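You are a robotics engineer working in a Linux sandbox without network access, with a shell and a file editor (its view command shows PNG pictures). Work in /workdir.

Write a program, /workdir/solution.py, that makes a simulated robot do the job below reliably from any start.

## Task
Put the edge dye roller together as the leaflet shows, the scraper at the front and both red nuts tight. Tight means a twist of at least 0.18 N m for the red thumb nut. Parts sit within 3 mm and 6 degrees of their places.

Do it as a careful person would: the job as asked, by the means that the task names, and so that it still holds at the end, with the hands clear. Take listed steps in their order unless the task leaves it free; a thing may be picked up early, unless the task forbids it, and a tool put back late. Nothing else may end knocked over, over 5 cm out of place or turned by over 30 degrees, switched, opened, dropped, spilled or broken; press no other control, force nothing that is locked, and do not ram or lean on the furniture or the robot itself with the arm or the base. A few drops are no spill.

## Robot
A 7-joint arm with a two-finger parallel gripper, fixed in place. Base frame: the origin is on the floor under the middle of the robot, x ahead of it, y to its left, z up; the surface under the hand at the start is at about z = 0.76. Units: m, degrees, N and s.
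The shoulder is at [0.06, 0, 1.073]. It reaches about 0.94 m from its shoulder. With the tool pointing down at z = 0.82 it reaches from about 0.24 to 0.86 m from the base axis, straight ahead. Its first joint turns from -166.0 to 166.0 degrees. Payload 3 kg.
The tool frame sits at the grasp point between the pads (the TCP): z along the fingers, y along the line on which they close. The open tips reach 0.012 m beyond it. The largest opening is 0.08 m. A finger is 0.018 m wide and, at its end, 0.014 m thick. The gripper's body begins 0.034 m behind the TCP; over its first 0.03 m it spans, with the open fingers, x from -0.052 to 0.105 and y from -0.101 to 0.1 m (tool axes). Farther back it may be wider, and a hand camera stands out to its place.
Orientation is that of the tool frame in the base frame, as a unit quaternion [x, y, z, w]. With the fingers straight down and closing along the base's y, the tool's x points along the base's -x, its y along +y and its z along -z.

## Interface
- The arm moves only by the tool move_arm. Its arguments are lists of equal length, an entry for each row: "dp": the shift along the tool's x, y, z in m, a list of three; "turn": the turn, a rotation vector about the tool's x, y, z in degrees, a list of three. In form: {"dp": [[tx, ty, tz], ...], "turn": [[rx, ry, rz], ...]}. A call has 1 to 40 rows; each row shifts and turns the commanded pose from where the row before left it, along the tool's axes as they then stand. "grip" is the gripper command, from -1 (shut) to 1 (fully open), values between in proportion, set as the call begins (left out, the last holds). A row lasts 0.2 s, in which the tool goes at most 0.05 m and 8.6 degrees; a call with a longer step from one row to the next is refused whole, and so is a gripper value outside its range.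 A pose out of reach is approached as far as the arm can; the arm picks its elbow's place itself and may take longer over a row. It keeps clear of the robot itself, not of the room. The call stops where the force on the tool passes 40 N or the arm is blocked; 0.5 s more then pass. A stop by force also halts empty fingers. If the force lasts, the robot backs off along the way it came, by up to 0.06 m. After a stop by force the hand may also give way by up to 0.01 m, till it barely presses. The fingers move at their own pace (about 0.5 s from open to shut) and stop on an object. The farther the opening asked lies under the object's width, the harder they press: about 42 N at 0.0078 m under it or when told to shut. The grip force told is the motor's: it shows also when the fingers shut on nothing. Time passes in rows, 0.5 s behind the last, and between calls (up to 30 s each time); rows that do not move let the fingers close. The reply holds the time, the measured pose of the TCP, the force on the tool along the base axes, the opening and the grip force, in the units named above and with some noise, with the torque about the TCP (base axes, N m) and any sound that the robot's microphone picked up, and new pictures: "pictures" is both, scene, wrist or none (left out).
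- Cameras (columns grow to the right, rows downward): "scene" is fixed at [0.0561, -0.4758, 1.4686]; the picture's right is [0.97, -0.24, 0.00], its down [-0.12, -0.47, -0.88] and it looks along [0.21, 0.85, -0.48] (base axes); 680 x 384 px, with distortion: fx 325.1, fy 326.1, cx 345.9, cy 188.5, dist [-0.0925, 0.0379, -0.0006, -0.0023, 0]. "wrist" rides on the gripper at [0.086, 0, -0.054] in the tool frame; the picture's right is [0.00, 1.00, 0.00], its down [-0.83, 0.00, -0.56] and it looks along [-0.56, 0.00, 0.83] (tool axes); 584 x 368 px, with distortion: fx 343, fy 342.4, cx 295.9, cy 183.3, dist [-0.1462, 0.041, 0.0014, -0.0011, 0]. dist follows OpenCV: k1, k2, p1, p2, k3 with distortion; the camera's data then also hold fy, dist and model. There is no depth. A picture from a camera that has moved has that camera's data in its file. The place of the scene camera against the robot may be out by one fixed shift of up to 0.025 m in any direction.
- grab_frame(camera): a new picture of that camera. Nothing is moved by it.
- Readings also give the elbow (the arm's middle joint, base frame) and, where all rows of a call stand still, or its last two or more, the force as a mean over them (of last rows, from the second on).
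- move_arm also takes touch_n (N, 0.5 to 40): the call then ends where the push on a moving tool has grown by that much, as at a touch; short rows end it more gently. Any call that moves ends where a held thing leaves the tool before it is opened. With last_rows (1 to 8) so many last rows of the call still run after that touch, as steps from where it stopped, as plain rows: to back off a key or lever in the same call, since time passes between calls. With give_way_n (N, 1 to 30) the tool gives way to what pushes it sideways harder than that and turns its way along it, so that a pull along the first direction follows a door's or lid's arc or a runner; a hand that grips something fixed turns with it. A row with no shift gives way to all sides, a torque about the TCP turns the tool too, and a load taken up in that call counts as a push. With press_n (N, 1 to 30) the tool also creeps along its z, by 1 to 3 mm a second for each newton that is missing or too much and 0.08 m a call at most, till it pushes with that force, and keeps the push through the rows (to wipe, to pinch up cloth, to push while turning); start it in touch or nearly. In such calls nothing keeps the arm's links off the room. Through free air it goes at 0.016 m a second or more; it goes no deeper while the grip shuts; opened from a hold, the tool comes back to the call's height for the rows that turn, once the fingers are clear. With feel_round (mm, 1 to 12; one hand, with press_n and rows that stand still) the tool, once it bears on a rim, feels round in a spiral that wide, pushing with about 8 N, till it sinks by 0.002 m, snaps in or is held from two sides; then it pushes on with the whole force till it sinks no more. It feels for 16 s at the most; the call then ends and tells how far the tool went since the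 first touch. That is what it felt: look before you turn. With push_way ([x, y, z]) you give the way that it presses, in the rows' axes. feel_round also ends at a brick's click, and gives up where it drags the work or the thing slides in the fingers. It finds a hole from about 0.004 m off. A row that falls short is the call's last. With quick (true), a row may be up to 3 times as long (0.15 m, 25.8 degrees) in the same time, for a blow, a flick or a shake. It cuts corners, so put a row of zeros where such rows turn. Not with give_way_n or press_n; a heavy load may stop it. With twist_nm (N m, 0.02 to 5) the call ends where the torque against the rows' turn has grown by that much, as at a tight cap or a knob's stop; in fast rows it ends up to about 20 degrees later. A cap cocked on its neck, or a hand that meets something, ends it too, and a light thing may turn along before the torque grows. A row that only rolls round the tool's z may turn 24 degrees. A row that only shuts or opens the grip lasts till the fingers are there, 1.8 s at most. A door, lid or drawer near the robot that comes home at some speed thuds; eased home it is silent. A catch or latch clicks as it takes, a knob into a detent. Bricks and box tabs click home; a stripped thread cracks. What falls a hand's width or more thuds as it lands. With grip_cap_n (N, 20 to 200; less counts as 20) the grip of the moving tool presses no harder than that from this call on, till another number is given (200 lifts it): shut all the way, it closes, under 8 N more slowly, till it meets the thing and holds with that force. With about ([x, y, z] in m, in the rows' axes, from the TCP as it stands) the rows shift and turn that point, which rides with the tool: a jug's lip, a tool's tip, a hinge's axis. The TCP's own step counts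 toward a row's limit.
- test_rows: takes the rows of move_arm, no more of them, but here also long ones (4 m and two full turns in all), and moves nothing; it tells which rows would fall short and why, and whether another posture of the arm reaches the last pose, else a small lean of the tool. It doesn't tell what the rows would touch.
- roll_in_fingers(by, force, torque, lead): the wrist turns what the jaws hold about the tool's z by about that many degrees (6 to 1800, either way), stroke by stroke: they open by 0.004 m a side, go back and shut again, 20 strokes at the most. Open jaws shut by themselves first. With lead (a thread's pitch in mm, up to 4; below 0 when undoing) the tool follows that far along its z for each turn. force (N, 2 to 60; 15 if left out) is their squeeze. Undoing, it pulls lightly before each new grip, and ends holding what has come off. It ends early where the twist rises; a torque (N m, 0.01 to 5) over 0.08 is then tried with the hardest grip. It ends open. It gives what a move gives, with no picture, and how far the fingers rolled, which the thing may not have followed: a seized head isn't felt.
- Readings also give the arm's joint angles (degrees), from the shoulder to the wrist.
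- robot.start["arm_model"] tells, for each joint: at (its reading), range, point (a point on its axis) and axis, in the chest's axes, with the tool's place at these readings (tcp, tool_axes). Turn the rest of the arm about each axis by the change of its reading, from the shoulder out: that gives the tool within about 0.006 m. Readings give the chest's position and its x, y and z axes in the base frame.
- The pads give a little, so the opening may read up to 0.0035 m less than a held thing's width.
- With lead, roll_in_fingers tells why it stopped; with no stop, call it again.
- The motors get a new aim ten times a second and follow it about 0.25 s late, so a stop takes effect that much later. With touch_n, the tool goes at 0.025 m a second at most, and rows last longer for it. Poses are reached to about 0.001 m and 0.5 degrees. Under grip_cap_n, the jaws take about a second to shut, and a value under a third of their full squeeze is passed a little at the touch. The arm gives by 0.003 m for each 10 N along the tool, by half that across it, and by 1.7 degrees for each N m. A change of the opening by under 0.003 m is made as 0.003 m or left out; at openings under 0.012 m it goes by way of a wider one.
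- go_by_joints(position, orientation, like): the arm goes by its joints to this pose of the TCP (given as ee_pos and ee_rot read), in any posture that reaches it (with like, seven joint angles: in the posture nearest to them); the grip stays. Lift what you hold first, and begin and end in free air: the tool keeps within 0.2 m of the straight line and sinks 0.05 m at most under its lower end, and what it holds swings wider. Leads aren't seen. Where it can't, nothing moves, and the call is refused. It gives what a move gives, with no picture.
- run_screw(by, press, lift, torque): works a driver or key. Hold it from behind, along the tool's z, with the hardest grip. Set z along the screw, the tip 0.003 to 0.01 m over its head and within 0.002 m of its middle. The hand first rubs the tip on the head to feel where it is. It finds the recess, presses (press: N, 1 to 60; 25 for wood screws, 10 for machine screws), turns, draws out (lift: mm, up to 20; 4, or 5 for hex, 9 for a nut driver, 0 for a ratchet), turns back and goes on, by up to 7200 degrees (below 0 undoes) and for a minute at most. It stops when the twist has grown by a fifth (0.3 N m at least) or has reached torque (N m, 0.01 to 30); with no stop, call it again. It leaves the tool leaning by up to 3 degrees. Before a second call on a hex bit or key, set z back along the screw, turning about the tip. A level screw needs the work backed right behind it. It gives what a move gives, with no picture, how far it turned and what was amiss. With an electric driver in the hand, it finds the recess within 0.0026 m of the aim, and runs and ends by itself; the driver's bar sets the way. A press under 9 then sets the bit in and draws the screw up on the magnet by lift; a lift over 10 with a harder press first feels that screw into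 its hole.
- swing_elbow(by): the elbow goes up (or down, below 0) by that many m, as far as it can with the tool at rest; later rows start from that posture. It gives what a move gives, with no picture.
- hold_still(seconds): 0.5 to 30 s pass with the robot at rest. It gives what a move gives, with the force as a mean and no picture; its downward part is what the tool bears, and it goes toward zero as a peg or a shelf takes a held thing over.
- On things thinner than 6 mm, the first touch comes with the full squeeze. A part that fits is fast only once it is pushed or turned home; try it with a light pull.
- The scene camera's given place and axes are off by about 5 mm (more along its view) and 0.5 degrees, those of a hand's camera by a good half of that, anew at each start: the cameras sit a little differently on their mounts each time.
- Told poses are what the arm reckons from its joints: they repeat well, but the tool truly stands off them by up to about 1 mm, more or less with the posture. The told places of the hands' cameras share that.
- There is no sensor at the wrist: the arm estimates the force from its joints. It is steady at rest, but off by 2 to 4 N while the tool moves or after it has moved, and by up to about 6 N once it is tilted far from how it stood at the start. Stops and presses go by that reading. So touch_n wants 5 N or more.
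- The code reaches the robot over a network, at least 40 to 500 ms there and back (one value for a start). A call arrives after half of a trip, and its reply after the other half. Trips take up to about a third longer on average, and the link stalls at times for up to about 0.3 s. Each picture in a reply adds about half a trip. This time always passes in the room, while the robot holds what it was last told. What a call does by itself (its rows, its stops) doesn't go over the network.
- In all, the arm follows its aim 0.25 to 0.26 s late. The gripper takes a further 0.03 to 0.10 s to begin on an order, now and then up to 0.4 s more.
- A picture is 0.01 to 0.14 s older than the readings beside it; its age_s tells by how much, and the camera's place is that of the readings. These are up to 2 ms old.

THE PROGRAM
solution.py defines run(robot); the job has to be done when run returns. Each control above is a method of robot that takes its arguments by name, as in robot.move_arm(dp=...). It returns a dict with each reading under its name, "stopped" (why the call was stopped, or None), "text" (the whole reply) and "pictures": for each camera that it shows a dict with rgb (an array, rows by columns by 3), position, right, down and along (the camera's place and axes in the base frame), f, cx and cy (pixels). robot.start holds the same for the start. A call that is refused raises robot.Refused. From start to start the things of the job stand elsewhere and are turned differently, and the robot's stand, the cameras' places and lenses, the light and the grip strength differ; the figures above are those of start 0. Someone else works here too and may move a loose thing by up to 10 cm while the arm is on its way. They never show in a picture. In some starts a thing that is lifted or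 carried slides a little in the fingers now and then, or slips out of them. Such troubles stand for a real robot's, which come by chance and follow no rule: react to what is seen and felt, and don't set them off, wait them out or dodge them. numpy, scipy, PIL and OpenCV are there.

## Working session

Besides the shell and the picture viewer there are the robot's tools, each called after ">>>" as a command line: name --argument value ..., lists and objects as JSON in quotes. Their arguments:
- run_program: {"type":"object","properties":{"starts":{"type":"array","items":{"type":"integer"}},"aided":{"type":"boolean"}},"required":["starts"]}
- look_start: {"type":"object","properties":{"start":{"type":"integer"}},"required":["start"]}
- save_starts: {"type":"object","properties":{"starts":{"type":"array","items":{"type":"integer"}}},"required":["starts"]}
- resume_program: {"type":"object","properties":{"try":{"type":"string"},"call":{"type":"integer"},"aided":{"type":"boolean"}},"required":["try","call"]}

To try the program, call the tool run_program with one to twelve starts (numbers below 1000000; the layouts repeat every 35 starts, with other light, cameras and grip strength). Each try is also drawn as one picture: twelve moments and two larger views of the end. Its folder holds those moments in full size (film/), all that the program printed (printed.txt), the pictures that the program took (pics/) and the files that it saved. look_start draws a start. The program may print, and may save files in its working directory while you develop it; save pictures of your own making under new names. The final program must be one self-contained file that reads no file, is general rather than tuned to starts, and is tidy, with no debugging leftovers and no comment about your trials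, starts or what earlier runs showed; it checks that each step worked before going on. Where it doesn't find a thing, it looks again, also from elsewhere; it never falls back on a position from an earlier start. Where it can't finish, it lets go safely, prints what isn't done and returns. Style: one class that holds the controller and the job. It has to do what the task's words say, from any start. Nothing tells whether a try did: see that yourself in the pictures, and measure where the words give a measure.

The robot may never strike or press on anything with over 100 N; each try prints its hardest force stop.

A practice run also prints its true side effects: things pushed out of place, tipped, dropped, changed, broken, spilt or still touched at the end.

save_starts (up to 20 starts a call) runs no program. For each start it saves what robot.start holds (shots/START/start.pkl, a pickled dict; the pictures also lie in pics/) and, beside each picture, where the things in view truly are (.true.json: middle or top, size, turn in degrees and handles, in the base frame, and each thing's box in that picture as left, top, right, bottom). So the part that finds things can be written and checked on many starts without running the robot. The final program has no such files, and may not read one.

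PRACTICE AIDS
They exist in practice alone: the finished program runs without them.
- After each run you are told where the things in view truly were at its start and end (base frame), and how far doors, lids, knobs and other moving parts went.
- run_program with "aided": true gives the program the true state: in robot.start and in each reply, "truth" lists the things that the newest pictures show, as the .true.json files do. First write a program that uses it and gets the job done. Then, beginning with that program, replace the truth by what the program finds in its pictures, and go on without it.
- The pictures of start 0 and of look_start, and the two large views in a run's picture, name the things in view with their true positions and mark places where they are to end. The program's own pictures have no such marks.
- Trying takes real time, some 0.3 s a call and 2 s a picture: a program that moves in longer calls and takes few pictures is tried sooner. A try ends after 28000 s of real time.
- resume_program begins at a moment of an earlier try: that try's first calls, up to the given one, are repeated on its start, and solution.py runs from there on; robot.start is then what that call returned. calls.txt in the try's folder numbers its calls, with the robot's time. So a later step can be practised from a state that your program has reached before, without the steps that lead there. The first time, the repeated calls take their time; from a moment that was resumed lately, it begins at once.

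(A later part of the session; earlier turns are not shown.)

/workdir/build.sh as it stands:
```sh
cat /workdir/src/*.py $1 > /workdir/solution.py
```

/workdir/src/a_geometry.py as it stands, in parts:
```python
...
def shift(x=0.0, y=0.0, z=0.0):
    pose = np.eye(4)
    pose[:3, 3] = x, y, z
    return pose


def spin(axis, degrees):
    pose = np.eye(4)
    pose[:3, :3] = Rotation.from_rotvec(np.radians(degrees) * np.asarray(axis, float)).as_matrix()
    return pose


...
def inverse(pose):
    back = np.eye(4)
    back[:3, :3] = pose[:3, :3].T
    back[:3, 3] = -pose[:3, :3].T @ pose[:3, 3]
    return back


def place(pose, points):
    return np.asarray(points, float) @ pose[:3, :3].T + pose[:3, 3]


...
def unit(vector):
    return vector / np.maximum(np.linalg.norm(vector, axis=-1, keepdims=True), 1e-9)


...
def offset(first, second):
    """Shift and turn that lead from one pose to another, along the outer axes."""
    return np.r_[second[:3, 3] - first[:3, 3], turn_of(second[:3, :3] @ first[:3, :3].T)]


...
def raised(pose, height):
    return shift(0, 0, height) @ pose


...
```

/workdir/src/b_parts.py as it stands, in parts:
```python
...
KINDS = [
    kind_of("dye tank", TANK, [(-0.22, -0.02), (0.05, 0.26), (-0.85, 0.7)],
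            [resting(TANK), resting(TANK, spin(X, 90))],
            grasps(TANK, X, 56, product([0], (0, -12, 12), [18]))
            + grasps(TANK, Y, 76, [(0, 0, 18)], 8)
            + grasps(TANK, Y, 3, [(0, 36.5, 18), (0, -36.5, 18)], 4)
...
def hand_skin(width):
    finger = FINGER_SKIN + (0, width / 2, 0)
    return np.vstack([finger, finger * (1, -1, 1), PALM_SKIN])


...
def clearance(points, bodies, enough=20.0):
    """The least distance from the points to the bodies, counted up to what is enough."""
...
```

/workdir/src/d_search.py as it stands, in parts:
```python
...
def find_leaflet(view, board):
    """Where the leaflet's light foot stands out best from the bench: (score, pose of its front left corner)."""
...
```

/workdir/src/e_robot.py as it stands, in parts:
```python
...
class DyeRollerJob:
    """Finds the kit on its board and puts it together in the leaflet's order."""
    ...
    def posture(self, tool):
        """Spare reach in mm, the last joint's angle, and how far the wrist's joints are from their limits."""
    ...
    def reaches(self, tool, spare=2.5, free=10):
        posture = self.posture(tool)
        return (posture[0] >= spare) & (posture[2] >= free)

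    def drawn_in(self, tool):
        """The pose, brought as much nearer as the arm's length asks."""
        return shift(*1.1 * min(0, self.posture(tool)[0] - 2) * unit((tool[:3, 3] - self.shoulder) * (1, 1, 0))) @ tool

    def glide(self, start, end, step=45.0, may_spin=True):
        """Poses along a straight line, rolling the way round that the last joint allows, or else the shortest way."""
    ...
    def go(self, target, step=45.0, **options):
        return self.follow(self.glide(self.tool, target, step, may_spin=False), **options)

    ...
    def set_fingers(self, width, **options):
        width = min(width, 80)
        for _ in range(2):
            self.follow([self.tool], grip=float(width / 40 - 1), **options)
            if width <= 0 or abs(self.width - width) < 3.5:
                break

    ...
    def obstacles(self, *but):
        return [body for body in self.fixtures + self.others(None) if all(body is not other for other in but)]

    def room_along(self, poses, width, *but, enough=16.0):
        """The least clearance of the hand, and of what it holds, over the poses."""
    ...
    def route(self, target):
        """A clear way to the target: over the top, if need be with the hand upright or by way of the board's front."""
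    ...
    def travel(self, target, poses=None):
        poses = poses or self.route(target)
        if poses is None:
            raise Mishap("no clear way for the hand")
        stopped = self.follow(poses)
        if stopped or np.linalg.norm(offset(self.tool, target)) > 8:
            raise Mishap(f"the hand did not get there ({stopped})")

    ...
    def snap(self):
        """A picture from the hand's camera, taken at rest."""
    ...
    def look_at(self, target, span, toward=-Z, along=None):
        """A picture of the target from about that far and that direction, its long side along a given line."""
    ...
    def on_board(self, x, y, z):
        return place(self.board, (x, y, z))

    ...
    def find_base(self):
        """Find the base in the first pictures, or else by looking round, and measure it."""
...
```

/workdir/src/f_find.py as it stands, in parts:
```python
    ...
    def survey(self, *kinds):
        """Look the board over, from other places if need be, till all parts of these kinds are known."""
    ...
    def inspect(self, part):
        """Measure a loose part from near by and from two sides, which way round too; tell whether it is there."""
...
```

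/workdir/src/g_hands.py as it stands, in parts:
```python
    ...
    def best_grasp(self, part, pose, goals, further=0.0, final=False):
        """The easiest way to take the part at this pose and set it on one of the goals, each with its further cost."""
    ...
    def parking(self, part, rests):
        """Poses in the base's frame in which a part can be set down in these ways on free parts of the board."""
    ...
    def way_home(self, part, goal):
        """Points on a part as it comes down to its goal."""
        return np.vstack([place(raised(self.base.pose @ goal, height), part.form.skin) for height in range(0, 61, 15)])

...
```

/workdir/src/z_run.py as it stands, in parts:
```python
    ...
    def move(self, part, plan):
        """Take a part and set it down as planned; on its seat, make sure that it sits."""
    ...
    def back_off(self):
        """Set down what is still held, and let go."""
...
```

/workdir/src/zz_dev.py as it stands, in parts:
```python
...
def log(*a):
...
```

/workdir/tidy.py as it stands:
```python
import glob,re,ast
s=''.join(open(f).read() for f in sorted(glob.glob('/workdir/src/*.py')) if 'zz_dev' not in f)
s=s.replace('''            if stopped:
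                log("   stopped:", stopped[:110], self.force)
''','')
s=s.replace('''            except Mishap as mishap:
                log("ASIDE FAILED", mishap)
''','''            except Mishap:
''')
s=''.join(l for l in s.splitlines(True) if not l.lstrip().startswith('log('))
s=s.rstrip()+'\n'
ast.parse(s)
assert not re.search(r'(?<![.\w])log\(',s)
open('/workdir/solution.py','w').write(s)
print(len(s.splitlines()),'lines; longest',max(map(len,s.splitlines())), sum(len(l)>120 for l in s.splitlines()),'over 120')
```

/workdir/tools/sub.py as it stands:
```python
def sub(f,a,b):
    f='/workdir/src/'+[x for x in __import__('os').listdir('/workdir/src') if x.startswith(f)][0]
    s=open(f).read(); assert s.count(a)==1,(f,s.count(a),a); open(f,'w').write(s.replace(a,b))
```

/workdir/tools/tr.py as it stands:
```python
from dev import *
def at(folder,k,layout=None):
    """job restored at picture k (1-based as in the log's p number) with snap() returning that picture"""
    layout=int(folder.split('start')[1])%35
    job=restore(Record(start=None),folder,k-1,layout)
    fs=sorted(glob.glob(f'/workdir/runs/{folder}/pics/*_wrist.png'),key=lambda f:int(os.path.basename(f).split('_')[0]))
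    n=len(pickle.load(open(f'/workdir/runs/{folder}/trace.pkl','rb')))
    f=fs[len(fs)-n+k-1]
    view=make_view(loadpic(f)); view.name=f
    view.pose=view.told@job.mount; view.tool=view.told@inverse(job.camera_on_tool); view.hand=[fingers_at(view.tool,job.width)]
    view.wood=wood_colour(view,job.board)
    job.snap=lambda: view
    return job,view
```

```bash
cd /workdir; cat exp/s3.py; cat exp/drop.py; sleep 120; grep -v '^  *$' /tmp/n1.txt | grep -v '^\[' | tail -n +13 | python -c "
import sys
for l in sys.stdin:
    p=l.strip().split(' | '); print(p[0].split()[0],' | '.join(' '.join(w for w in q.split('[')[0].split() if not w.startswith(('r0','o'))) for q in p if q.startswith(('fenc','thum','FAIL','NOG')) or 'PARK' in q))"
```

```text
def run(robot):
    job = DyeRollerJob(robot)
    job.find_base()
    job.survey(*KINDS)
    def where(p): return np.round(offset(np.eye(4), inverse(job.board) @ p.pose), 1)
    for name in ("fence plate", "bearing block", "thumb nut", "dye tank"):
        part = min([p for p in job.parts if p.kind.name == name], key=lambda p: place(p.pose, p.form.middle)[2])
        kind = part.kind
        try:
            job.inspect(part)
            if name == "fence plate":
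                costs = kind.costs
                kind.costs = np.array([g.cost + (0 if g.width == 44.6 else 1e4) for g in kind.grasps])
                plan = job.best_grasp(part, part.pose, [g @ t for g in job.parking(part, kind.parks) for t in kind.twins])
                job.move(part, plan); kind.costs = costs
                log("W44", where(part), job.inspect(part), where(part))
            log("BEFORE", name, where(part))
            job.next_move = lambda *a: True
            job.shove(part, None)
            log("EXPECTED", where(part))
            if not job.inspect(part):
                job.parts = job.others(part)[1:]; job.seek(part); part = job.parts[-1]; log("SOUGHT")
            log("AFTER", where(part))
        except Mishap as m:
            log("MISHAP", m); job.back_off()


# dev only: let go of parts on their first carry, to practise the recovery; no tightening
import os, random
_name = os.path.basename(os.getcwd())
_rng = random.Random(_name)
DROP = Record(rows=None, todo=[k.name for k in KINDS for _ in k.seats if _rng.random() < {"scraper": .8, "roller": .8, "thumb nut": .7, "fence plate": .7}.get(k.name, .4)])
_follow = DyeRollerJob.follow


def follow(self, poses, **options):
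    if self.held and DROP.rows is None and self.held.kind.name in DROP.todo:
        DROP.todo.remove(self.held.kind.name)
        DROP.rows = _rng.randint(4, 26)
    if self.held and DROP.rows is not None:
        if DROP.rows < len(poses) or "pictures" in options:
            k, DROP.rows = min(DROP.rows, len(poses) - 1), None
            if k:
                _follow(self, poses[:k], **options)
            log("DROP", self.held.kind.name, place(inverse(self.board) @ self.tool @ self.held.in_hand, self.held.form.middle))
            part, self.held = self.held, None
            _follow(self, poses[k:k + 3], grip=min(1.0, (self.width + 9) / 40 - 1))
            _follow(self, [self.tool], grip=-1.0)
            self.held = part
            return _follow(self, [self.tool])
        DROP.rows -= len(poses)
    return _follow(self, poses, **options)


DyeRollerJob.follow = follow
DyeRollerJob.tighten = lambda self, nut: None
12 fenc w60 c31 lean35/36 | thum w27 c9 lean6/5 | thum w27 c17 lean25/24
13 fenc w60 c15 lean5/5 | thum w27 c8 lean0/0 | thum w27 c10 lean13/12
14 FAIL the bearing block was not found | fenc w60 c36 lean29/30 | thum w27 c9 lean0/0 | thum w27 c13 lean18/17
15 fenc w60 c15 lean0/0 | thum w27 c9 lean6/5 | thum w27 c9 lean0/0
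16 fenc w60 c16 lean5/5 | thum w27 c9 lean0/0 | thum w27 c15 lean18/18
17 fenc w60 c17 lean18/11 | thum w27 c8 lean0/0 | thum w27 c8 lean1/0
18 fenc w60 c16 lean0/0 | thum w27 c9 lean5/5 | thum w27 c10 lean11/12
19 fenc w60 c14 lean0/0 | thum w27 c9 lean0/0 | thum w27 c9 lean5/5
20 fenc w60 c14 lean0/0 | thum w27 c9 lean5/5 | thum w27 c9 lean0/0
21 fenc w60 c17 lean0/0 | thum w27 c9 lean0/0 | thum w27 c24 lean36/35
22 fenc w60 c14 lean0/0 | thum w27 c9 lean6/5 | thum w27 c9 lean5/5
23 fenc w60 c13 lean0/0 | thum w27 c8 lean0/0 | thum w27 c10 lean12/12
24 fenc w60 c14 lean0/0 | thum w27 c9 lean0/0 | thum w27 c10 lean12/12
25 fenc w60 c20 lean18/17 | thum w27 c8 lean0/0 | thum w27 c23 lean36/35
26 fencPARK w11 c37 lean5/5 | fenc w60 c13 lean0/0 | thum w27 c9 lean0/0 | thum w27 c9 lean6/5
27 fenc w60 c14 lean0/0 | thum w27 c8 lean0/0 | thum w27 c9 lean6/5
28 fenc w60 c14 lean0/0 | thum w27 c9 lean6/5 | thum w27 c9 lean5/5
```

```bash
cd /workdir; pkill -f plan.py; grep -h -B3 -A1 'W44\|MISHAP' runs/043_*/log.txt | cut -c1-170 | head -24; cat > exp/s4.py <<'EOF'


def run(robot):
    job = DyeRollerJob(robot)
    job.find_base()
    job.survey(*KINDS)
    rng = np.random.default_rng(1)
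    def where(p): return np.round(offset(np.eye(4), inverse(job.board) @ p), 1)
    log("LEAFLET", where(job.leaflet.pose))
    for _ in range(4):
        for attempt in range(3000):
            spot = job.on_board(rng.uniform(230, 310), rng.uniform(-130, 60), 14)
            tool = shift(*spot) @ spin(unit(rng.normal(size=3) * (1, 1, 0)), rng.uniform(0, 35)) @ spin(Z, rng.uniform(0, 360)) @ spin(Y, 180)
            tool = raised(tool, 30)
            if job.reaches(tool) and job.reaches(tool @ shift(0, 0, -40)):
                gap = clearance(place(tool, hand_skin(45)), [job.leaflet])
                if 1.5 < gap < 3 and job.room_along([tool, tool @ shift(0, 0, -15), tool @ shift(0, 0, -40)], 45) > 1.5:
                    break
        else:
            log("NONE"); continue
        try:
            job.set_fingers(45)
            job.travel(tool @ shift(0, 0, -40))
            stopped = job.go(tool, 4, touch_n=8)
            job.snap()
            log("NEAR", where(tool), gap, stopped, job.force)
            job.go(tool @ shift(0, 0, -40), 8)
        except Mishap as m:
            log("MISHAP", m)
    axes = job.board[:3, :3]
    score, pose = find_leaflet(job.look_at(job.on_board(210, -15, 0), 310, axes @ (0, 0.15, -1), axes[:, 0]), job.board)
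    log("LEAFLET", score, where(pose))
    part = [p for p in job.parts if p.kind.name == "fence plate"][0]
    kind = part.kind
    try:
        job.inspect(part)
        kind.costs = np.array([g.cost + (0 if g.width == 44.6 else 1e4) for g in kind.grasps])
        plan = job.best_grasp(part, part.pose, [g @ t for g in job.parking(part, kind.parks) for t in kind.twins])
        log("PLAN", plan.grasp.width, plan.cost, plan.opening)
        job.move(part, plan)
        log("W44", where(part.pose), job.inspect(part), where(part.pose))
    except Mishap as m:
        log("MISHAP", m); job.back_off()
EOF
sh build.sh exp/s4.py
```

```text
[c52 p19]    stopped: stopped in row 6: the force on the tool changed by as much as was asked; the commanded pose now lies on the ro [0.8 0.1 1.9]
[c52 p19]   lowered [ 0.62  0.25 -0.04  0.09  0.23 -0.19] [0.8 0.1 1.9]
[c58 p21] inspect fence plate 0.7 [ 0.04  0.31 -0.03 -0.2   0.08 -0.1 ]
[c58 p21] W44 [-140.   -66.9   -0.    -0.    -0.    15. ] True [-140.2  -66.7   -0.    -0.2   -0.1   14.9]
[c58 p21] BEFORE fence plate [-140.2  -66.7   -0.    -0.2   -0.1   14.9]
--
[c108 p34] AFTER [228.  -29.1  -0.6   1.2   0.5  -3.7]
[c112 p36] inspect dye tank 0.71 [ 0.03 -0.25  0.62 -0.27 -0.63 -0.25]
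[c112 p36] BEFORE dye tank [   4.1 -114.1    0.1    0.5   -0.2 -123.9]
[c112 p36] MISHAP there is no way to grip the dye tank
--
[c26 p13] PARK fence plate 10020.16 78 [ 15.71   0.    18.76   0.   168.     0.  ] [210.     3.05  -0.01   0.     0.    15.14]
[c29 p14] refit fence plate 0.53 0.56 [-0.08 -0.06 -0.53  0.04 -0.16  0.  ] 339.0
[c33 p14] gripped 59.4 38.1 [-2.2  0.1 -1.3] [ 0.43 -0.06 -0.09  0.05 -0.14  0.1 ]
[c34 p14] MISHAP no clear way for the hand
[c37 p14]    stopped: stopped in row 18: the force on the tool changed by as much as was asked; the commanded pose now lies on the r [-0.1  0.9 -0.4]
--
[c86 p28] AFTER [ 276.6 -102.8    6.3   37.7   56.5  -58.9]
[c90 p30] inspect dye tank 0.66 [-0.08  0.33 -0.06  0.19 -0.26  0.01]
[c90 p30] BEFORE dye tank [-165.1  -49.8   -0.3   -0.1    0.7 -178.5]
[c90 p30] MISHAP there is no way to grip the dye tank
```

>>> run_program --starts '[1,7,22,12,11,4]' --aided true

```text
start 1: the program ran to its end; ended at 183 s after 69 calls; force stops 0; side effects: none; picture: runs/045_start1/film.png
truly, at the start (base frame, m): dye tank middle [0.621, 0.326, 0.784], turned 40.0 degrees; orange scraper middle [0.429, 0.557, 0.788], turned -45.0 degrees; bearing block middle [0.531, 0.466, 0.791], turned -34.0 degrees; bearing block middle [0.503, 0.589, 0.791], turned -45.0 degrees; brass roller middle [0.737, 0.256, 0.794], turned -45.0 degrees; fence plate middle [0.811, 0.331, 0.777], turned -45.0 degrees; red thumb nut middle [0.807, 0.186, 0.781], turned -45.0 degrees; red thumb nut middle [0.882, 0.253, 0.781], turned -45.0 degrees
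truly, at the end (base frame, m): dye tank middle [0.621, 0.326, 0.784], turned 40.0 degrees; orange scraper middle [0.429, 0.557, 0.788], turned -45.0 degrees; bearing block middle [0.531, 0.466, 0.791], turned -34.0 degrees; bearing block middle [0.503, 0.589, 0.791], turned -45.0 degrees; brass roller middle [0.737, 0.256, 0.794], turned -45.0 degrees; fence plate middle [0.784, 0.332, 0.777], turned -60.0 degrees; red thumb nut middle [0.807, 0.186, 0.781], turned -45.0 degrees; red thumb nut middle [0.882, 0.253, 0.781], turned -45.0 degrees; dye roller base middle [0.677, 0.437, 0.81], turned -45.0 degrees; dye roller board middle [0.655, 0.415, 0.778], turned -45.0 degrees; cobbler's hammer middle [0.988, 0.478, 0.774], turned -84.0 degrees; dye roller leaflet middle [1.061, 0.045, 0.893], turned -48.0 degrees; leather offcut middle [1.173, 0.494, 0.761], its own corners [[1.175, 0.548, 0.761], [1.15, 0.446, 0.761], [1.171, 0.441, 0.761], [1.197, 0.542, 0.761]], 100% lying open
[c18 p9] LEAFLET [334. -88.  -9.   0.   0.  -3.]
[c22 p10] NEAR [ 303.4 -122.5   44.    11.1  159.7   16.7] 1.83 None [-1.1 -1.5 -0.3]
[c27 p11] NEAR [ 250.6  -72.1   44.    98.7 -144.8   -7.9] 2.09 None [-1.2 -1.1  0.5]
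[c32 p12] NEAR [ 281.9  -79.7   44.  -141.5  -90.8  -24.7] 2.43 None [-1.6  0.  -0.1]
[c37 p13] NEAR [ 286.   -69.5   44.    21.6 -176.9   -2.1] 1.91 None [-0.2 -0.4  0.2]
[c40 p14] LEAFLET 1.0 [332. -90.  -9.   0.   0.  -3.]
[c44 p16] PLAN 60 10043.4 78
[c44 p16] PARK fence plate 10043.4 78 [  7.49   0.    22.62 176.07   0.    37.42] [150.     3.05  -0.     0.01   0.   -14.89]
[c69 p22] W44 [150.    3.1   0.   -0.    0.  -14.9] True [149.9   3.   -0.7  -0.2   0.1 -14.9]

start 7: the program crashed; ended at 130 s after 44 calls; force stops 0; side effects: none; picture: runs/045_start7/film.png
truly, at the start (base frame, m): dye tank middle [0.594, 0.522, 0.784], turned 122.0 degrees; orange scraper middle [0.464, 0.521, 0.788], turned -45.0 degrees; bearing block middle [0.592, 0.308, 0.788], turned -27.0 degrees; bearing block middle [0.498, 0.411, 0.789], turned -32.0 degrees; brass roller middle [0.772, 0.221, 0.794], turned -45.0 degrees; fence plate middle [0.868, 0.278, 0.777], turned -145.0 degrees; red thumb nut middle [0.843, 0.15, 0.781], turned -45.0 degrees; red thumb nut middle [0.917, 0.217, 0.781], turned -45.0 degrees
truly, at the end (base frame, m): dye tank middle [0.594, 0.522, 0.784], turned 122.0 degrees; orange scraper middle [0.464, 0.521, 0.788], turned -45.0 degrees; bearing block middle [0.592, 0.308, 0.788], turned -27.0 degrees; bearing block middle [0.498, 0.411, 0.789], turned -32.0 degrees; brass roller middle [0.772, 0.221, 0.794], turned -45.0 degrees; fence plate middle [0.868, 0.278, 0.777], turned -145.0 degrees; red thumb nut middle [0.843, 0.15, 0.781], turned -45.0 degrees; red thumb nut middle [0.917, 0.217, 0.781], turned -45.0 degrees; dye roller base middle [0.712, 0.401, 0.81], turned -45.0 degrees; dye roller board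 middle [0.691, 0.38, 0.778], turned -45.0 degrees; cobbler's hammer middle [1.024, 0.443, 0.774], turned -84.0 degrees; dye roller leaflet middle [1.081, 0.001, 0.893], turned -47.0 degrees; leather offcut middle [1.209, 0.459, 0.761], its own corners [[1.211, 0.512, 0.761], [1.185, 0.411, 0.761], [1.207, 0.406, 0.761], [1.232, 0.507, 0.761]], 100% lying open
[c18 p9] LEAFLET [ 330. -108.   -9.    0.    0.   -3.]
[c22 p10] NEAR [ 252.4  -37.8   44.  -153.7   48.6   -3.2] 2.74 None [-0.5  0.2  1.6]
[c27 p11] NEAR [ 264.6  -78.1   44.  -174.1   32.7   -1.3] 2.26 None [-0.7  0.7  1.2]
[c32 p12] NEAR [ 235.4 -115.2   44.  -166.7   67.3   -4. ] 1.61 None [0.  1.5 1.7]
[c37 p13] NEAR [ 257.  -124.9   44.  -165.    52.4  -25.5] 1.93 None [-1.   1.5  3. ]
[c40 p14] LEAFLET 1.0 [ 330. -110.   -9.    0.    0.   -3.]
Traceback (most recent call last):
  File "solution.py", line 1866, in run
    log("PLAN", plan.grasp.width, plan.cost, plan.opening)
                ^^^^^^^^^^
AttributeError: 'NoneType' object has no attribute 'grasp'

start 22: the program ran to its end; ended at 181 s after 74 calls; force stops 0; side effects: none; picture: runs/045_start22/film.png
truly, at the start (base frame, m): dye tank middle [0.558, 0.474, 0.784], turned -139.0 degrees; orange scraper middle [0.394, 0.451, 0.788], turned -45.0 degrees; bearing block middle [0.49, 0.312, 0.791], turned 61.0 degrees; bearing block middle [0.425, 0.481, 0.791], turned -127.0 degrees; brass roller middle [0.677, 0.149, 0.791], turned 162.0 degrees; fence plate middle [0.776, 0.224, 0.777], turned -45.0 degrees; red thumb nut middle [0.772, 0.08, 0.781], turned -45.0 degrees; red thumb nut middle [0.846, 0.147, 0.781], turned -45.0 degrees; dye roller board middle [0.62, 0.309, 0.778], turned -45.0 degrees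; dye roller base middle [0.641, 0.33, 0.81], turned -45.0 degrees
truly, at the end (base frame, m): dye tank middle [0.558, 0.474, 0.784], turned -139.0 degrees; orange scraper middle [0.394, 0.451, 0.788], turned -45.0 degrees; bearing block middle [0.49, 0.312, 0.791], turned 61.0 degrees; bearing block middle [0.425, 0.481, 0.791], turned -127.0 degrees; brass roller middle [0.677, 0.149, 0.791], turned 162.0 degrees; fence plate middle [0.763, 0.212, 0.777], turned -30.0 degrees; red thumb nut middle [0.772, 0.08, 0.781], turned -45.0 degrees; red thumb nut middle [0.846, 0.147, 0.781], turned -45.0 degrees; dye roller base middle [0.641, 0.33, 0.81], turned -45.0 degrees; dye roller board middle [0.62, 0.309, 0.778], turned -45.0 degrees; cobbler's hammer middle [0.953, 0.372, 0.774], turned -84.0 degrees; dye roller leaflet middle [0.999, -0.084, 0.893], turned -40.0 degrees; leather offcut middle [1.138, 0.388, 0.761], its own corners [[1.14, 0.441, 0.761], [1.115, 0.34, 0.761], [1.136, 0.335, 0.761], [1.162, 0.436, 0.761]], 100% lying open
[c22 p11] LEAFLET [ 348. -156.   -9.    0.    0.    6.]
[c26 p12] NEAR [271.8 -39.   44.  -20.9 173.8  13.2] 2.51 None [-0.5 -0.6  1.2]
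[c31 p13] NEAR [242.8 -46.   44.  148.1 -88.   35.5] 2.25 None [0.4 0.1 1. ]
[c36 p14] NEAR [248.1 -15.3  44.  103.2 110.7   6.5] 2.68 None [-0.4 -0.2  0.2]
[c42 p15] NEAR [ 248.9 -112.2   44.   -81.   157.    33.6] 2.8 None [1.3 0.3 0.5]
[c45 p16] LEAFLET 0.98 [ 348. -156.   -9.    0.    0.    6.]
[c49 p18] PLAN 60 10014.27 72
[c49 p18] PARK fence plate 10014.27 72 [ 14.   0.  15.   0. 180.   0.] [170.     3.05  -0.01   0.     0.    15.15]
[c74 p24] W44 [170.    3.1  -0.    0.   -0.   15.1] True [170.1   2.4  -0.2  -0.1   0.1  15. ]

start 12: the program ran to its end; ended at 167 s after 68 calls; force stops 0; side effects: none; picture: runs/045_start12/film.png
truly, at the start (base frame, m): dye tank middle [0.534, 0.455, 0.784], turned 40.0 degrees; orange scraper middle [0.464, 0.451, 0.788], turned -45.0 degrees; bearing block middle [0.498, 0.355, 0.791], turned -94.0 degrees; bearing block middle [0.529, 0.572, 0.791], turned -97.0 degrees; brass roller middle [0.772, 0.15, 0.794], turned -45.0 degrees; fence plate middle [0.618, 0.252, 0.777], turned -65.0 degrees; red thumb nut middle [0.843, 0.08, 0.781], turned -45.0 degrees; red thumb nut middle [0.895, 0.116, 0.781], turned -13.0 degrees
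truly, at the end (base frame, m): dye tank middle [0.534, 0.455, 0.784], turned 40.0 degrees; orange scraper middle [0.464, 0.451, 0.788], turned -45.0 degrees; bearing block middle [0.498, 0.355, 0.791], turned -94.0 degrees; bearing block middle [0.529, 0.572, 0.791], turned -97.0 degrees; brass roller middle [0.772, 0.15, 0.794], turned -45.0 degrees; fence plate middle [0.855, 0.191, 0.777], turned 0.0 degrees; red thumb nut middle [0.843, 0.08, 0.781], turned -45.0 degrees; red thumb nut middle [0.895, 0.116, 0.781], turned -13.0 degrees; dye roller base middle [0.712, 0.331, 0.81], turned -45.0 degrees; dye roller board middle [0.691, 0.309, 0.778], turned -45.0 degrees; cobbler's hammer middle [1.024, 0.372, 0.774], turned -84.0 degrees; dye roller leaflet middle [1.117, -0.049, 0.893], turned -48.0 degrees
[c18 p9] LEAFLET [338.  -64.   -9.    0.    0.   -4.5]
[c22 p10] NEAR [268.8 -92.   44.  171.3  36.5   3.8] 2.76 None [ 0.   0.3 -0.6]
[c27 p11] NEAR [243.2 -99.8  44.  171.1  52.5 -12.5] 2.55 None [ 1.6 -0.8  0.4]
[c32 p12] NEAR [ 279.5  -82.4   44.  -141.5   72.1   23.1] 1.82 None [-1.4  0.3  0.4]
[c37 p13] NEAR [ 294.6 -120.9   44.    50.   162.7   -1.3] 1.78 None [ 0.6  0.2 -0.5]
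[c40 p14] LEAFLET 1.0 [338.  -64.   -9.    0.    0.   -4.5]
[c44 p16] PLAN 44.6 64.83 51.6
[c44 p16] PARK fence plate 64.83 51.6 [ -32.6     1.25   13.93  124.19 -124.19    6.51] [200.     3.05   0.     0.01  -0.01  45.15]
[c68 p22] W44 [200.    3.1   0.    0.   -0.   45.2] True [199.9   3.3  -0.1   0.1   0.1  45.2]

start 11: the program ran to its end; ended at 165 s after 73 calls; force stops 0; side effects: none; picture: runs/045_start11/film.png
truly, at the start (base frame, m): dye tank middle [0.549, 0.592, 0.784], turned -45.0 degrees; orange scraper middle [0.394, 0.592, 0.788], turned -45.0 degrees; bearing block middle [0.445, 0.514, 0.791], turned 169.0 degrees; bearing block middle [0.462, 0.634, 0.791], turned -4.0 degrees; brass roller middle [0.686, 0.286, 0.791], turned -112.0 degrees; fence plate middle [0.786, 0.374, 0.777], turned -124.0 degrees; red thumb nut middle [0.772, 0.221, 0.781], turned -45.0 degrees; red thumb nut middle [0.841, 0.274, 0.781], turned -159.0 degrees
truly, at the end (base frame, m): dye tank middle [0.549, 0.592, 0.784], turned -45.0 degrees; orange scraper middle [0.394, 0.592, 0.788], turned -45.0 degrees; bearing block middle [0.445, 0.514, 0.791], turned 169.0 degrees; bearing block middle [0.462, 0.634, 0.791], turned -4.0 degrees; brass roller middle [0.683, 0.287, 0.791], turned -112.0 degrees; fence plate middle [0.778, 0.34, 0.777], turned -120.0 degrees; red thumb nut middle [0.772, 0.221, 0.781], turned -45.0 degrees; red thumb nut middle [0.841, 0.274, 0.781], turned -159.0 degrees; dye roller base middle [0.641, 0.472, 0.81], turned -45.0 degrees; dye roller board middle [0.62, 0.45, 0.778], turned -45.0 degrees; cobbler's hammer middle [0.953, 0.513, 0.774], turned -84.0 degrees; dye roller leaflet middle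 [1.092, 0.132, 0.893], turned -46.0 degrees; leather offcut middle [1.138, 0.529, 0.761], its own corners [[1.14, 0.582, 0.761], [1.115, 0.481, 0.761], [1.136, 0.476, 0.761], [1.162, 0.577, 0.761]], 100% lying open
[c22 p11] LEAFLET [348.  -10.   -9.    0.    0.   -1.5]
[c26 p12] NEAR [281.5 -57.3  44.  171.1 -55.1   0. ] 2.58 None [-0.5 -0.6  0.4]
[c31 p13] NEAR [ 293.8  -30.9   44.  -128.5  109.7  -24.8] 2.68 None [-0.9  0.2  0.5]
[c36 p14] NEAR [ 296.3    1.5   44.  -146.9  -31.7   -8.3] 1.81 None [-0.3  0.3 -0.9]
[c41 p15] NEAR [287.9 -66.6  44.  151.1  93.5   1.2] 2.66 None [ 0.3 -0.6 -0.8]
[c44 p16] LEAFLET 0.57 [346. -10.  -9.   0.   0.  -3.]
[c48 p18] PLAN 60 10014.79 72
[c48 p18] PARK fence plate 10014.79 72 [ 18.   0.  15. 180.   0.   0.] [190.     3.05   0.01   0.    -0.   -74.95]
[c73 p24] W44 [190.    3.1   0.    0.   -0.  -74.9] True [189.7   3.5  -0.2   0.    0.1 -74.5]

start 4: the program ran to its end; ended at 167 s after 72 calls; force stops 0; side effects: none; picture: runs/045_start4/film.png
truly, at the start (base frame, m): dye tank middle [0.556, 0.395, 0.784], turned 114.0 degrees; orange scraper middle [0.429, 0.556, 0.788], turned -45.0 degrees; bearing block middle [0.421, 0.489, 0.789], turned 104.0 degrees; bearing block middle [0.445, 0.628, 0.791], turned -146.0 degrees; brass roller middle [0.737, 0.256, 0.794], turned -45.0 degrees; fence plate middle [0.811, 0.33, 0.777], turned -45.0 degrees; red thumb nut middle [0.808, 0.185, 0.781], turned -45.0 degrees; red thumb nut middle [0.851, 0.206, 0.781], turned -67.0 degrees
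truly, at the end (base frame, m): dye tank middle [0.556, 0.395, 0.784], turned 114.0 degrees; orange scraper middle [0.429, 0.556, 0.788], turned -45.0 degrees; bearing block middle [0.421, 0.489, 0.789], turned 104.0 degrees; bearing block middle [0.445, 0.628, 0.791], turned -146.0 degrees; brass roller middle [0.737, 0.256, 0.794], turned -45.0 degrees; fence plate middle [0.552, 0.552, 0.777], turned 0.0 degrees; red thumb nut middle [0.808, 0.185, 0.781], turned -45.0 degrees; red thumb nut middle [0.882, 0.243, 0.781], turned -66.0 degrees; dye roller base middle [0.677, 0.436, 0.81], turned -45.0 degrees; dye roller board middle [0.655, 0.415, 0.778], turned -45.0 degrees; suede shoulder bag middle [0.701, 0.86, 0.788]; blue pounding board middle [0.806, 0.855, 0.765], turned -42.0 degrees; cobbler's hammer middle [0.988, 0.478, 0.774], turned -84.0 degrees
[c18 p9] LEAFLET [348.  -42.   -9.    0.    0.    1.5]
[c22 p10] NEAR [ 294.2  -88.    44.  -161.7   59.8    7.1] 2.16 None [ 1.2  0.  -0.6]
[c27 p11] NEAR [ 249.    22.6   44.  -108.   113.7    7.6] 1.56 None [-0.1 -0.4 -0.9]
[c32 p12] NEAR [ 294.5 -111.8   44.   151.3  -82.   -12.1] 1.68 None [ 0.8  0.  -0.3]
[c37 p13] NEAR [ 279.6  -85.3   44.   -42.1 -149.7  -14.6] 2.5 None [0.1 0.3 1.4]
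[c40 p14] LEAFLET 1.0 [348.  -44.   -9.    0.    0.    1.5]
[c44 p16] PLAN 60 10041.0 78
[c44 p16] PARK fence plate 10041.0 78 [  7.5    0.    19.26 173.87   0.    46.59] [-170.     -6.95   -0.      0.     -0.     45.04]
[c72 p22] W44 [-170.    -6.9    0.     0.    -0.    45. ] True [-170.2   -6.6   -0.7   -0.1    0.    45.1]
```

```bash
cd /workdir/tools; export OMP_NUM_THREADS=1 OPENBLAS_NUM_THREADS=1; cat > /tmp/a.py <<'EOF'
from tr import *
job,v=at('043_start34',14)
part=[p for p in job.parts if p.kind.name=='fence plate'][0]
print(offset(np.eye(4),inverse(job.board)@part.pose))
g=shift(15.71,0,18.76)@spin(Y,168)
job.tool=raised(part.pose@g,30); job.width=59.4; job.held=part; part.in_hand=inverse(g)
target=raised(job.base.pose@shift(210,3.05,0)@spin(Z,15.14)@g,22)
print(job.posture(job.tool),job.posture(target))
room=job.room_along([target],job.width); print(room,job.room_along([job.tool],job.width))
for h in (60,85,110,140):
    level=job.board[2,3]+h
    up,over=(job.drawn_in(raised(p,max(0,level-p[2,3]))) for p in (job.tool,target))
    poses=[job.tool]
    for stop in (up,over,target): poses+=job.glide(poses[-1],stop,20)
    sp,ro,fr=job.posture(np.array(poses)); print(h,len(poses),sp.min(),fr.min(),job.room_along(poses,job.width), ro[[0,-1]], np.round([job.room_along([p],job.width) for p in poses]))
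print(job.route(target) is not None)
EOF
PYTHONPATH=.:$PYTHONPATH timeout 200 python /tmp/a.py
```

```text
[169.8   20.4    0.34  -0.18  -0.11   0.02]
(np.float64(7.673732805879922), np.float64(79.07938618948572), np.float64(39.92061381051428)) (np.float64(17.284784345759704), np.float64(61.25191627336915), np.float64(49.47394927051389))
-0.11256410294055996 16.0
60 6 7.673732805879922 39.92061381051428 -0.11256410294055996 [79.08 61.25] [16. 16. 16. 16. 16. -0.]
85 9 7.673732805879922 39.92061381051428 -0.11256410294055996 [79.08 61.25] [16. 16. 16. 16. 16. 16. 16. 12. -0.]
110 12 7.673732805879922 39.92061381051428 -0.11256410294055996 [79.08 61.25] [16. 16. 16. 16. 16. 16. 16. 16. 16. 16. 14. -0.]
140 14 7.673732805879922 39.92061381051428 -0.11256410294055996 [79.08 61.25] [16. 16. 16. 16. 16. 16. 16. 16. 16. 16. 16. 16. 16. -0.]
False
```

```bash
cd /workdir/tools; export OMP_NUM_THREADS=1 OPENBLAS_NUM_THREADS=1; cat >> /tmp/a.py <<'EOF'
for b in job.obstacles(part):
    print(getattr(getattr(b,'kind',None),'name','fix'),np.round((inverse(job.board)@b.pose)[:3,3]),[round(clearance(place(raised(target,-h),P),[b]),1) for h in (0,22) for P in (hand_skin(59.4),hand_skin(68),place(part.in_hand,part.form.skin))])
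print(offset(np.eye(4),inverse(job.board)@target))
EOF
PYTHONPATH=.:$PYTHONPATH timeout 200 python /tmp/a.py | tail -14
```

```text
140 14 7.673732805879922 39.92061381051428 -0.11256410294055996 [79.08 61.25] [16. 16. 16. 16. 16. 16. 16. 16. 16. 16. 16. 16. 16. -0.]
False
fix [0. 0. 0.] [np.float64(20.0), np.float64(20.0), 20.0, np.float64(17.4), np.float64(17.4), 20.0]
fix [0. 0. 0.] [np.float64(20.0), np.float64(20.0), 20.0, np.float64(8.2), np.float64(8.2), np.float64(3.0)]
fix [0. 0. 0.] [20.0, 20.0, 20.0, 20.0, 20.0, 20.0]
fix [0. 0. 0.] [20.0, 20.0, 20.0, 20.0, 20.0, 20.0]
dye tank [-165.  -50.   -0.] [20.0, 20.0, 20.0, 20.0, 20.0, 20.0]
scraper [-260.  -89.    0.] [20.0, 20.0, 20.0, 20.0, 20.0, 20.0]
bearing block [-237.   40.    0.] [20.0, 20.0, 20.0, 20.0, 20.0, 20.0]
bearing block [ -51. -107.   -0.] [20.0, 20.0, 20.0, 20.0, 20.0, 20.0]
thumb nut [286. -27.  -0.] [np.float64(20.0), np.float64(20.0), np.float64(7.0), np.float64(20.0), np.float64(20.0), np.float64(12.0)]
thumb nut [271. -85.  -0.] [np.float64(20.0), np.float64(20.0), 20.0, np.float64(20.0), np.float64(20.0), 20.0]
roller [157. -90.  22.] [np.float64(20.0), np.float64(20.0), np.float64(-0.1), np.float64(17.9), np.float64(17.9), np.float64(15.8)]
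[225.16   7.15  40.77 -22.14 166.62   2.32]
```

```bash
cd /workdir/tools; export OMP_NUM_THREADS=1 OPENBLAS_NUM_THREADS=1 LEAF=1; cat > /tmp/e.py <<'EOF'
from sub import sub
sub('g_','''        """Those of the part's poses that are clear of the bodies, in the base's frame."""
        return [inverse(self.base.pose) @ pose for pose in poses if clearance(place(pose, part.form.skin), bodies) > 8]
''','''        """Those of the part's poses to which it can come down clear of the bodies, in the base's frame."""
        goals = [inverse(self.base.pose) @ pose for pose in poses]
        return [goal for goal in goals if clearance(self.way_home(part, goal), bodies) > 8]
''')
EOF
PYTHONPATH=. python /tmp/e.py; (for k in 1 3; do timeout 200 python stress.py $k 3 $(seq 0 3 34); done > /tmp/n1.txt 2>&1 &) ; for k in 2 4 0; do timeout 130 python stress.py $k 3 $(seq 1 4 34); done > /tmp/n2.txt 2>&1; sleep 45; cat /tmp/n1.txt /tmp/n2.txt; cd ..; python tidy.py; sh build.sh
```

```text
0 [-127, -52, 2, 89, -12, -12] scr w48 c100 18/35 30s | scr w48 c42 0/35
3 [-132, -58, 2, 82, 43, 43] scr w48 c82 0/0 21s | scr w48 c45 54/35
6 [-114, -47, 2, 89, 19, 19] ROOM | bea w60 c7 0/0 47s | scr w38 c105 5/5 21s | scr w48 c57 53/11 | scr w48 c19 5/18
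9 [-245, -115, 2, 90, -10, -10] scr w48 c107 0/42 25s | scr w48 c52 6/5 | scr w48 c28 11/23
0 [114, -48, 22, 0, 0, -127] rol w16 c15 0/0
3 [171, -79, 22, 0, 0, 78] rol w16 c15 0/0
6 [174, -61, 23, 10, 21, -51] rol w16 c16 22/0
9 [173, -132, 23, -23, 15, 113] rol w16 c17 22/0
12 [121, -43, 22, 0, 0, -161] rol w16 c14 0/0
15 [77, -88, 22, 0, 0, 165] rol w16 c14 0/0
18 [142, -50, 23, 31, 7, -151] rol w16 c16 22/0
21 [162, -102, 22, 0, 0, 0] rol w16 c14 5/0
24 [184, -45, 23, 20, 17, -98] rol w16 c17 23/0
27 [97, -38, 22, 0, 0, 50] rol w16 c15 0/0
30 [155, -32, 23, 11, 21, -56] rol w16 c17 22/0
33 [177, -130, 23, -4, 23, 19] rol w16 c17 22/0
1 [-108, -13, 0, 0, 0, -133] bea w60 c11 0/0
5 [-120, -26, 0, 0, 0, -92] bea w60 c11 0/0
9 [-221, -37, 7, 119, 15, -119] bea w44 c60 0/0 27s | bea w60 c42 53/36
13 [-31, -83, 7, 34, 85, -34] bea w60 c59 11/11 | bea w60 c42 53/36
17 [-154, 39, 0, 0, 0, 115] bea w60 c9 5/5
21 [-108, -32, 0, 0, 0, -11] bea w60 c8 5/5
25 [-116, -98, 7, 95, 48, -95] bea w60 c45 53/36 | bea w60 c8 0/0
29 [-131, -53, 7, 52, 79, -52] bea w44 c60 5/5 23s | bea w60 c42 53/36
33 [-133, -83, 7, -15, 89, 15] bea w60 c57 5/5 | bea w60 c42 53/36
1 [157, 7, 0, 0, 0, -89] fen w60 c15 0/0
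5 [136, 29, 0, 0, 0, 5] fen w11 c35 24/24
9 [165, -2, 0, 0, 0, -13] fen w60 c13 0/0
13 [137, 19, 0, 0, 0, -161] fen w60 c15 0/0
17 [11, -129, 0, 0, 0, 49] fen w60 c17 12/12
21 [150, 8, 0, 0, 0, 147] fen w60 c17 5/5
25 [144, 46, 0, 0, 0, -41] fen w11 c39 11/11
29 [145, -2, 0, 0, 0, -53] fen w60 c14 5/5
33 [184, 66, 0, 0, 0, -9] fen w60 c15 5/5
1 [22, -90, 38, 90, 2, 2] ROOM | fen w60 c36 23/23 38s | ROOM | rol w16 c14 0/0 47s | dye w56 c61 0/0 | dye w3 c54 41/48 | dye w56 c13 11/11
1741 lines; longest 120 0 over 120
```

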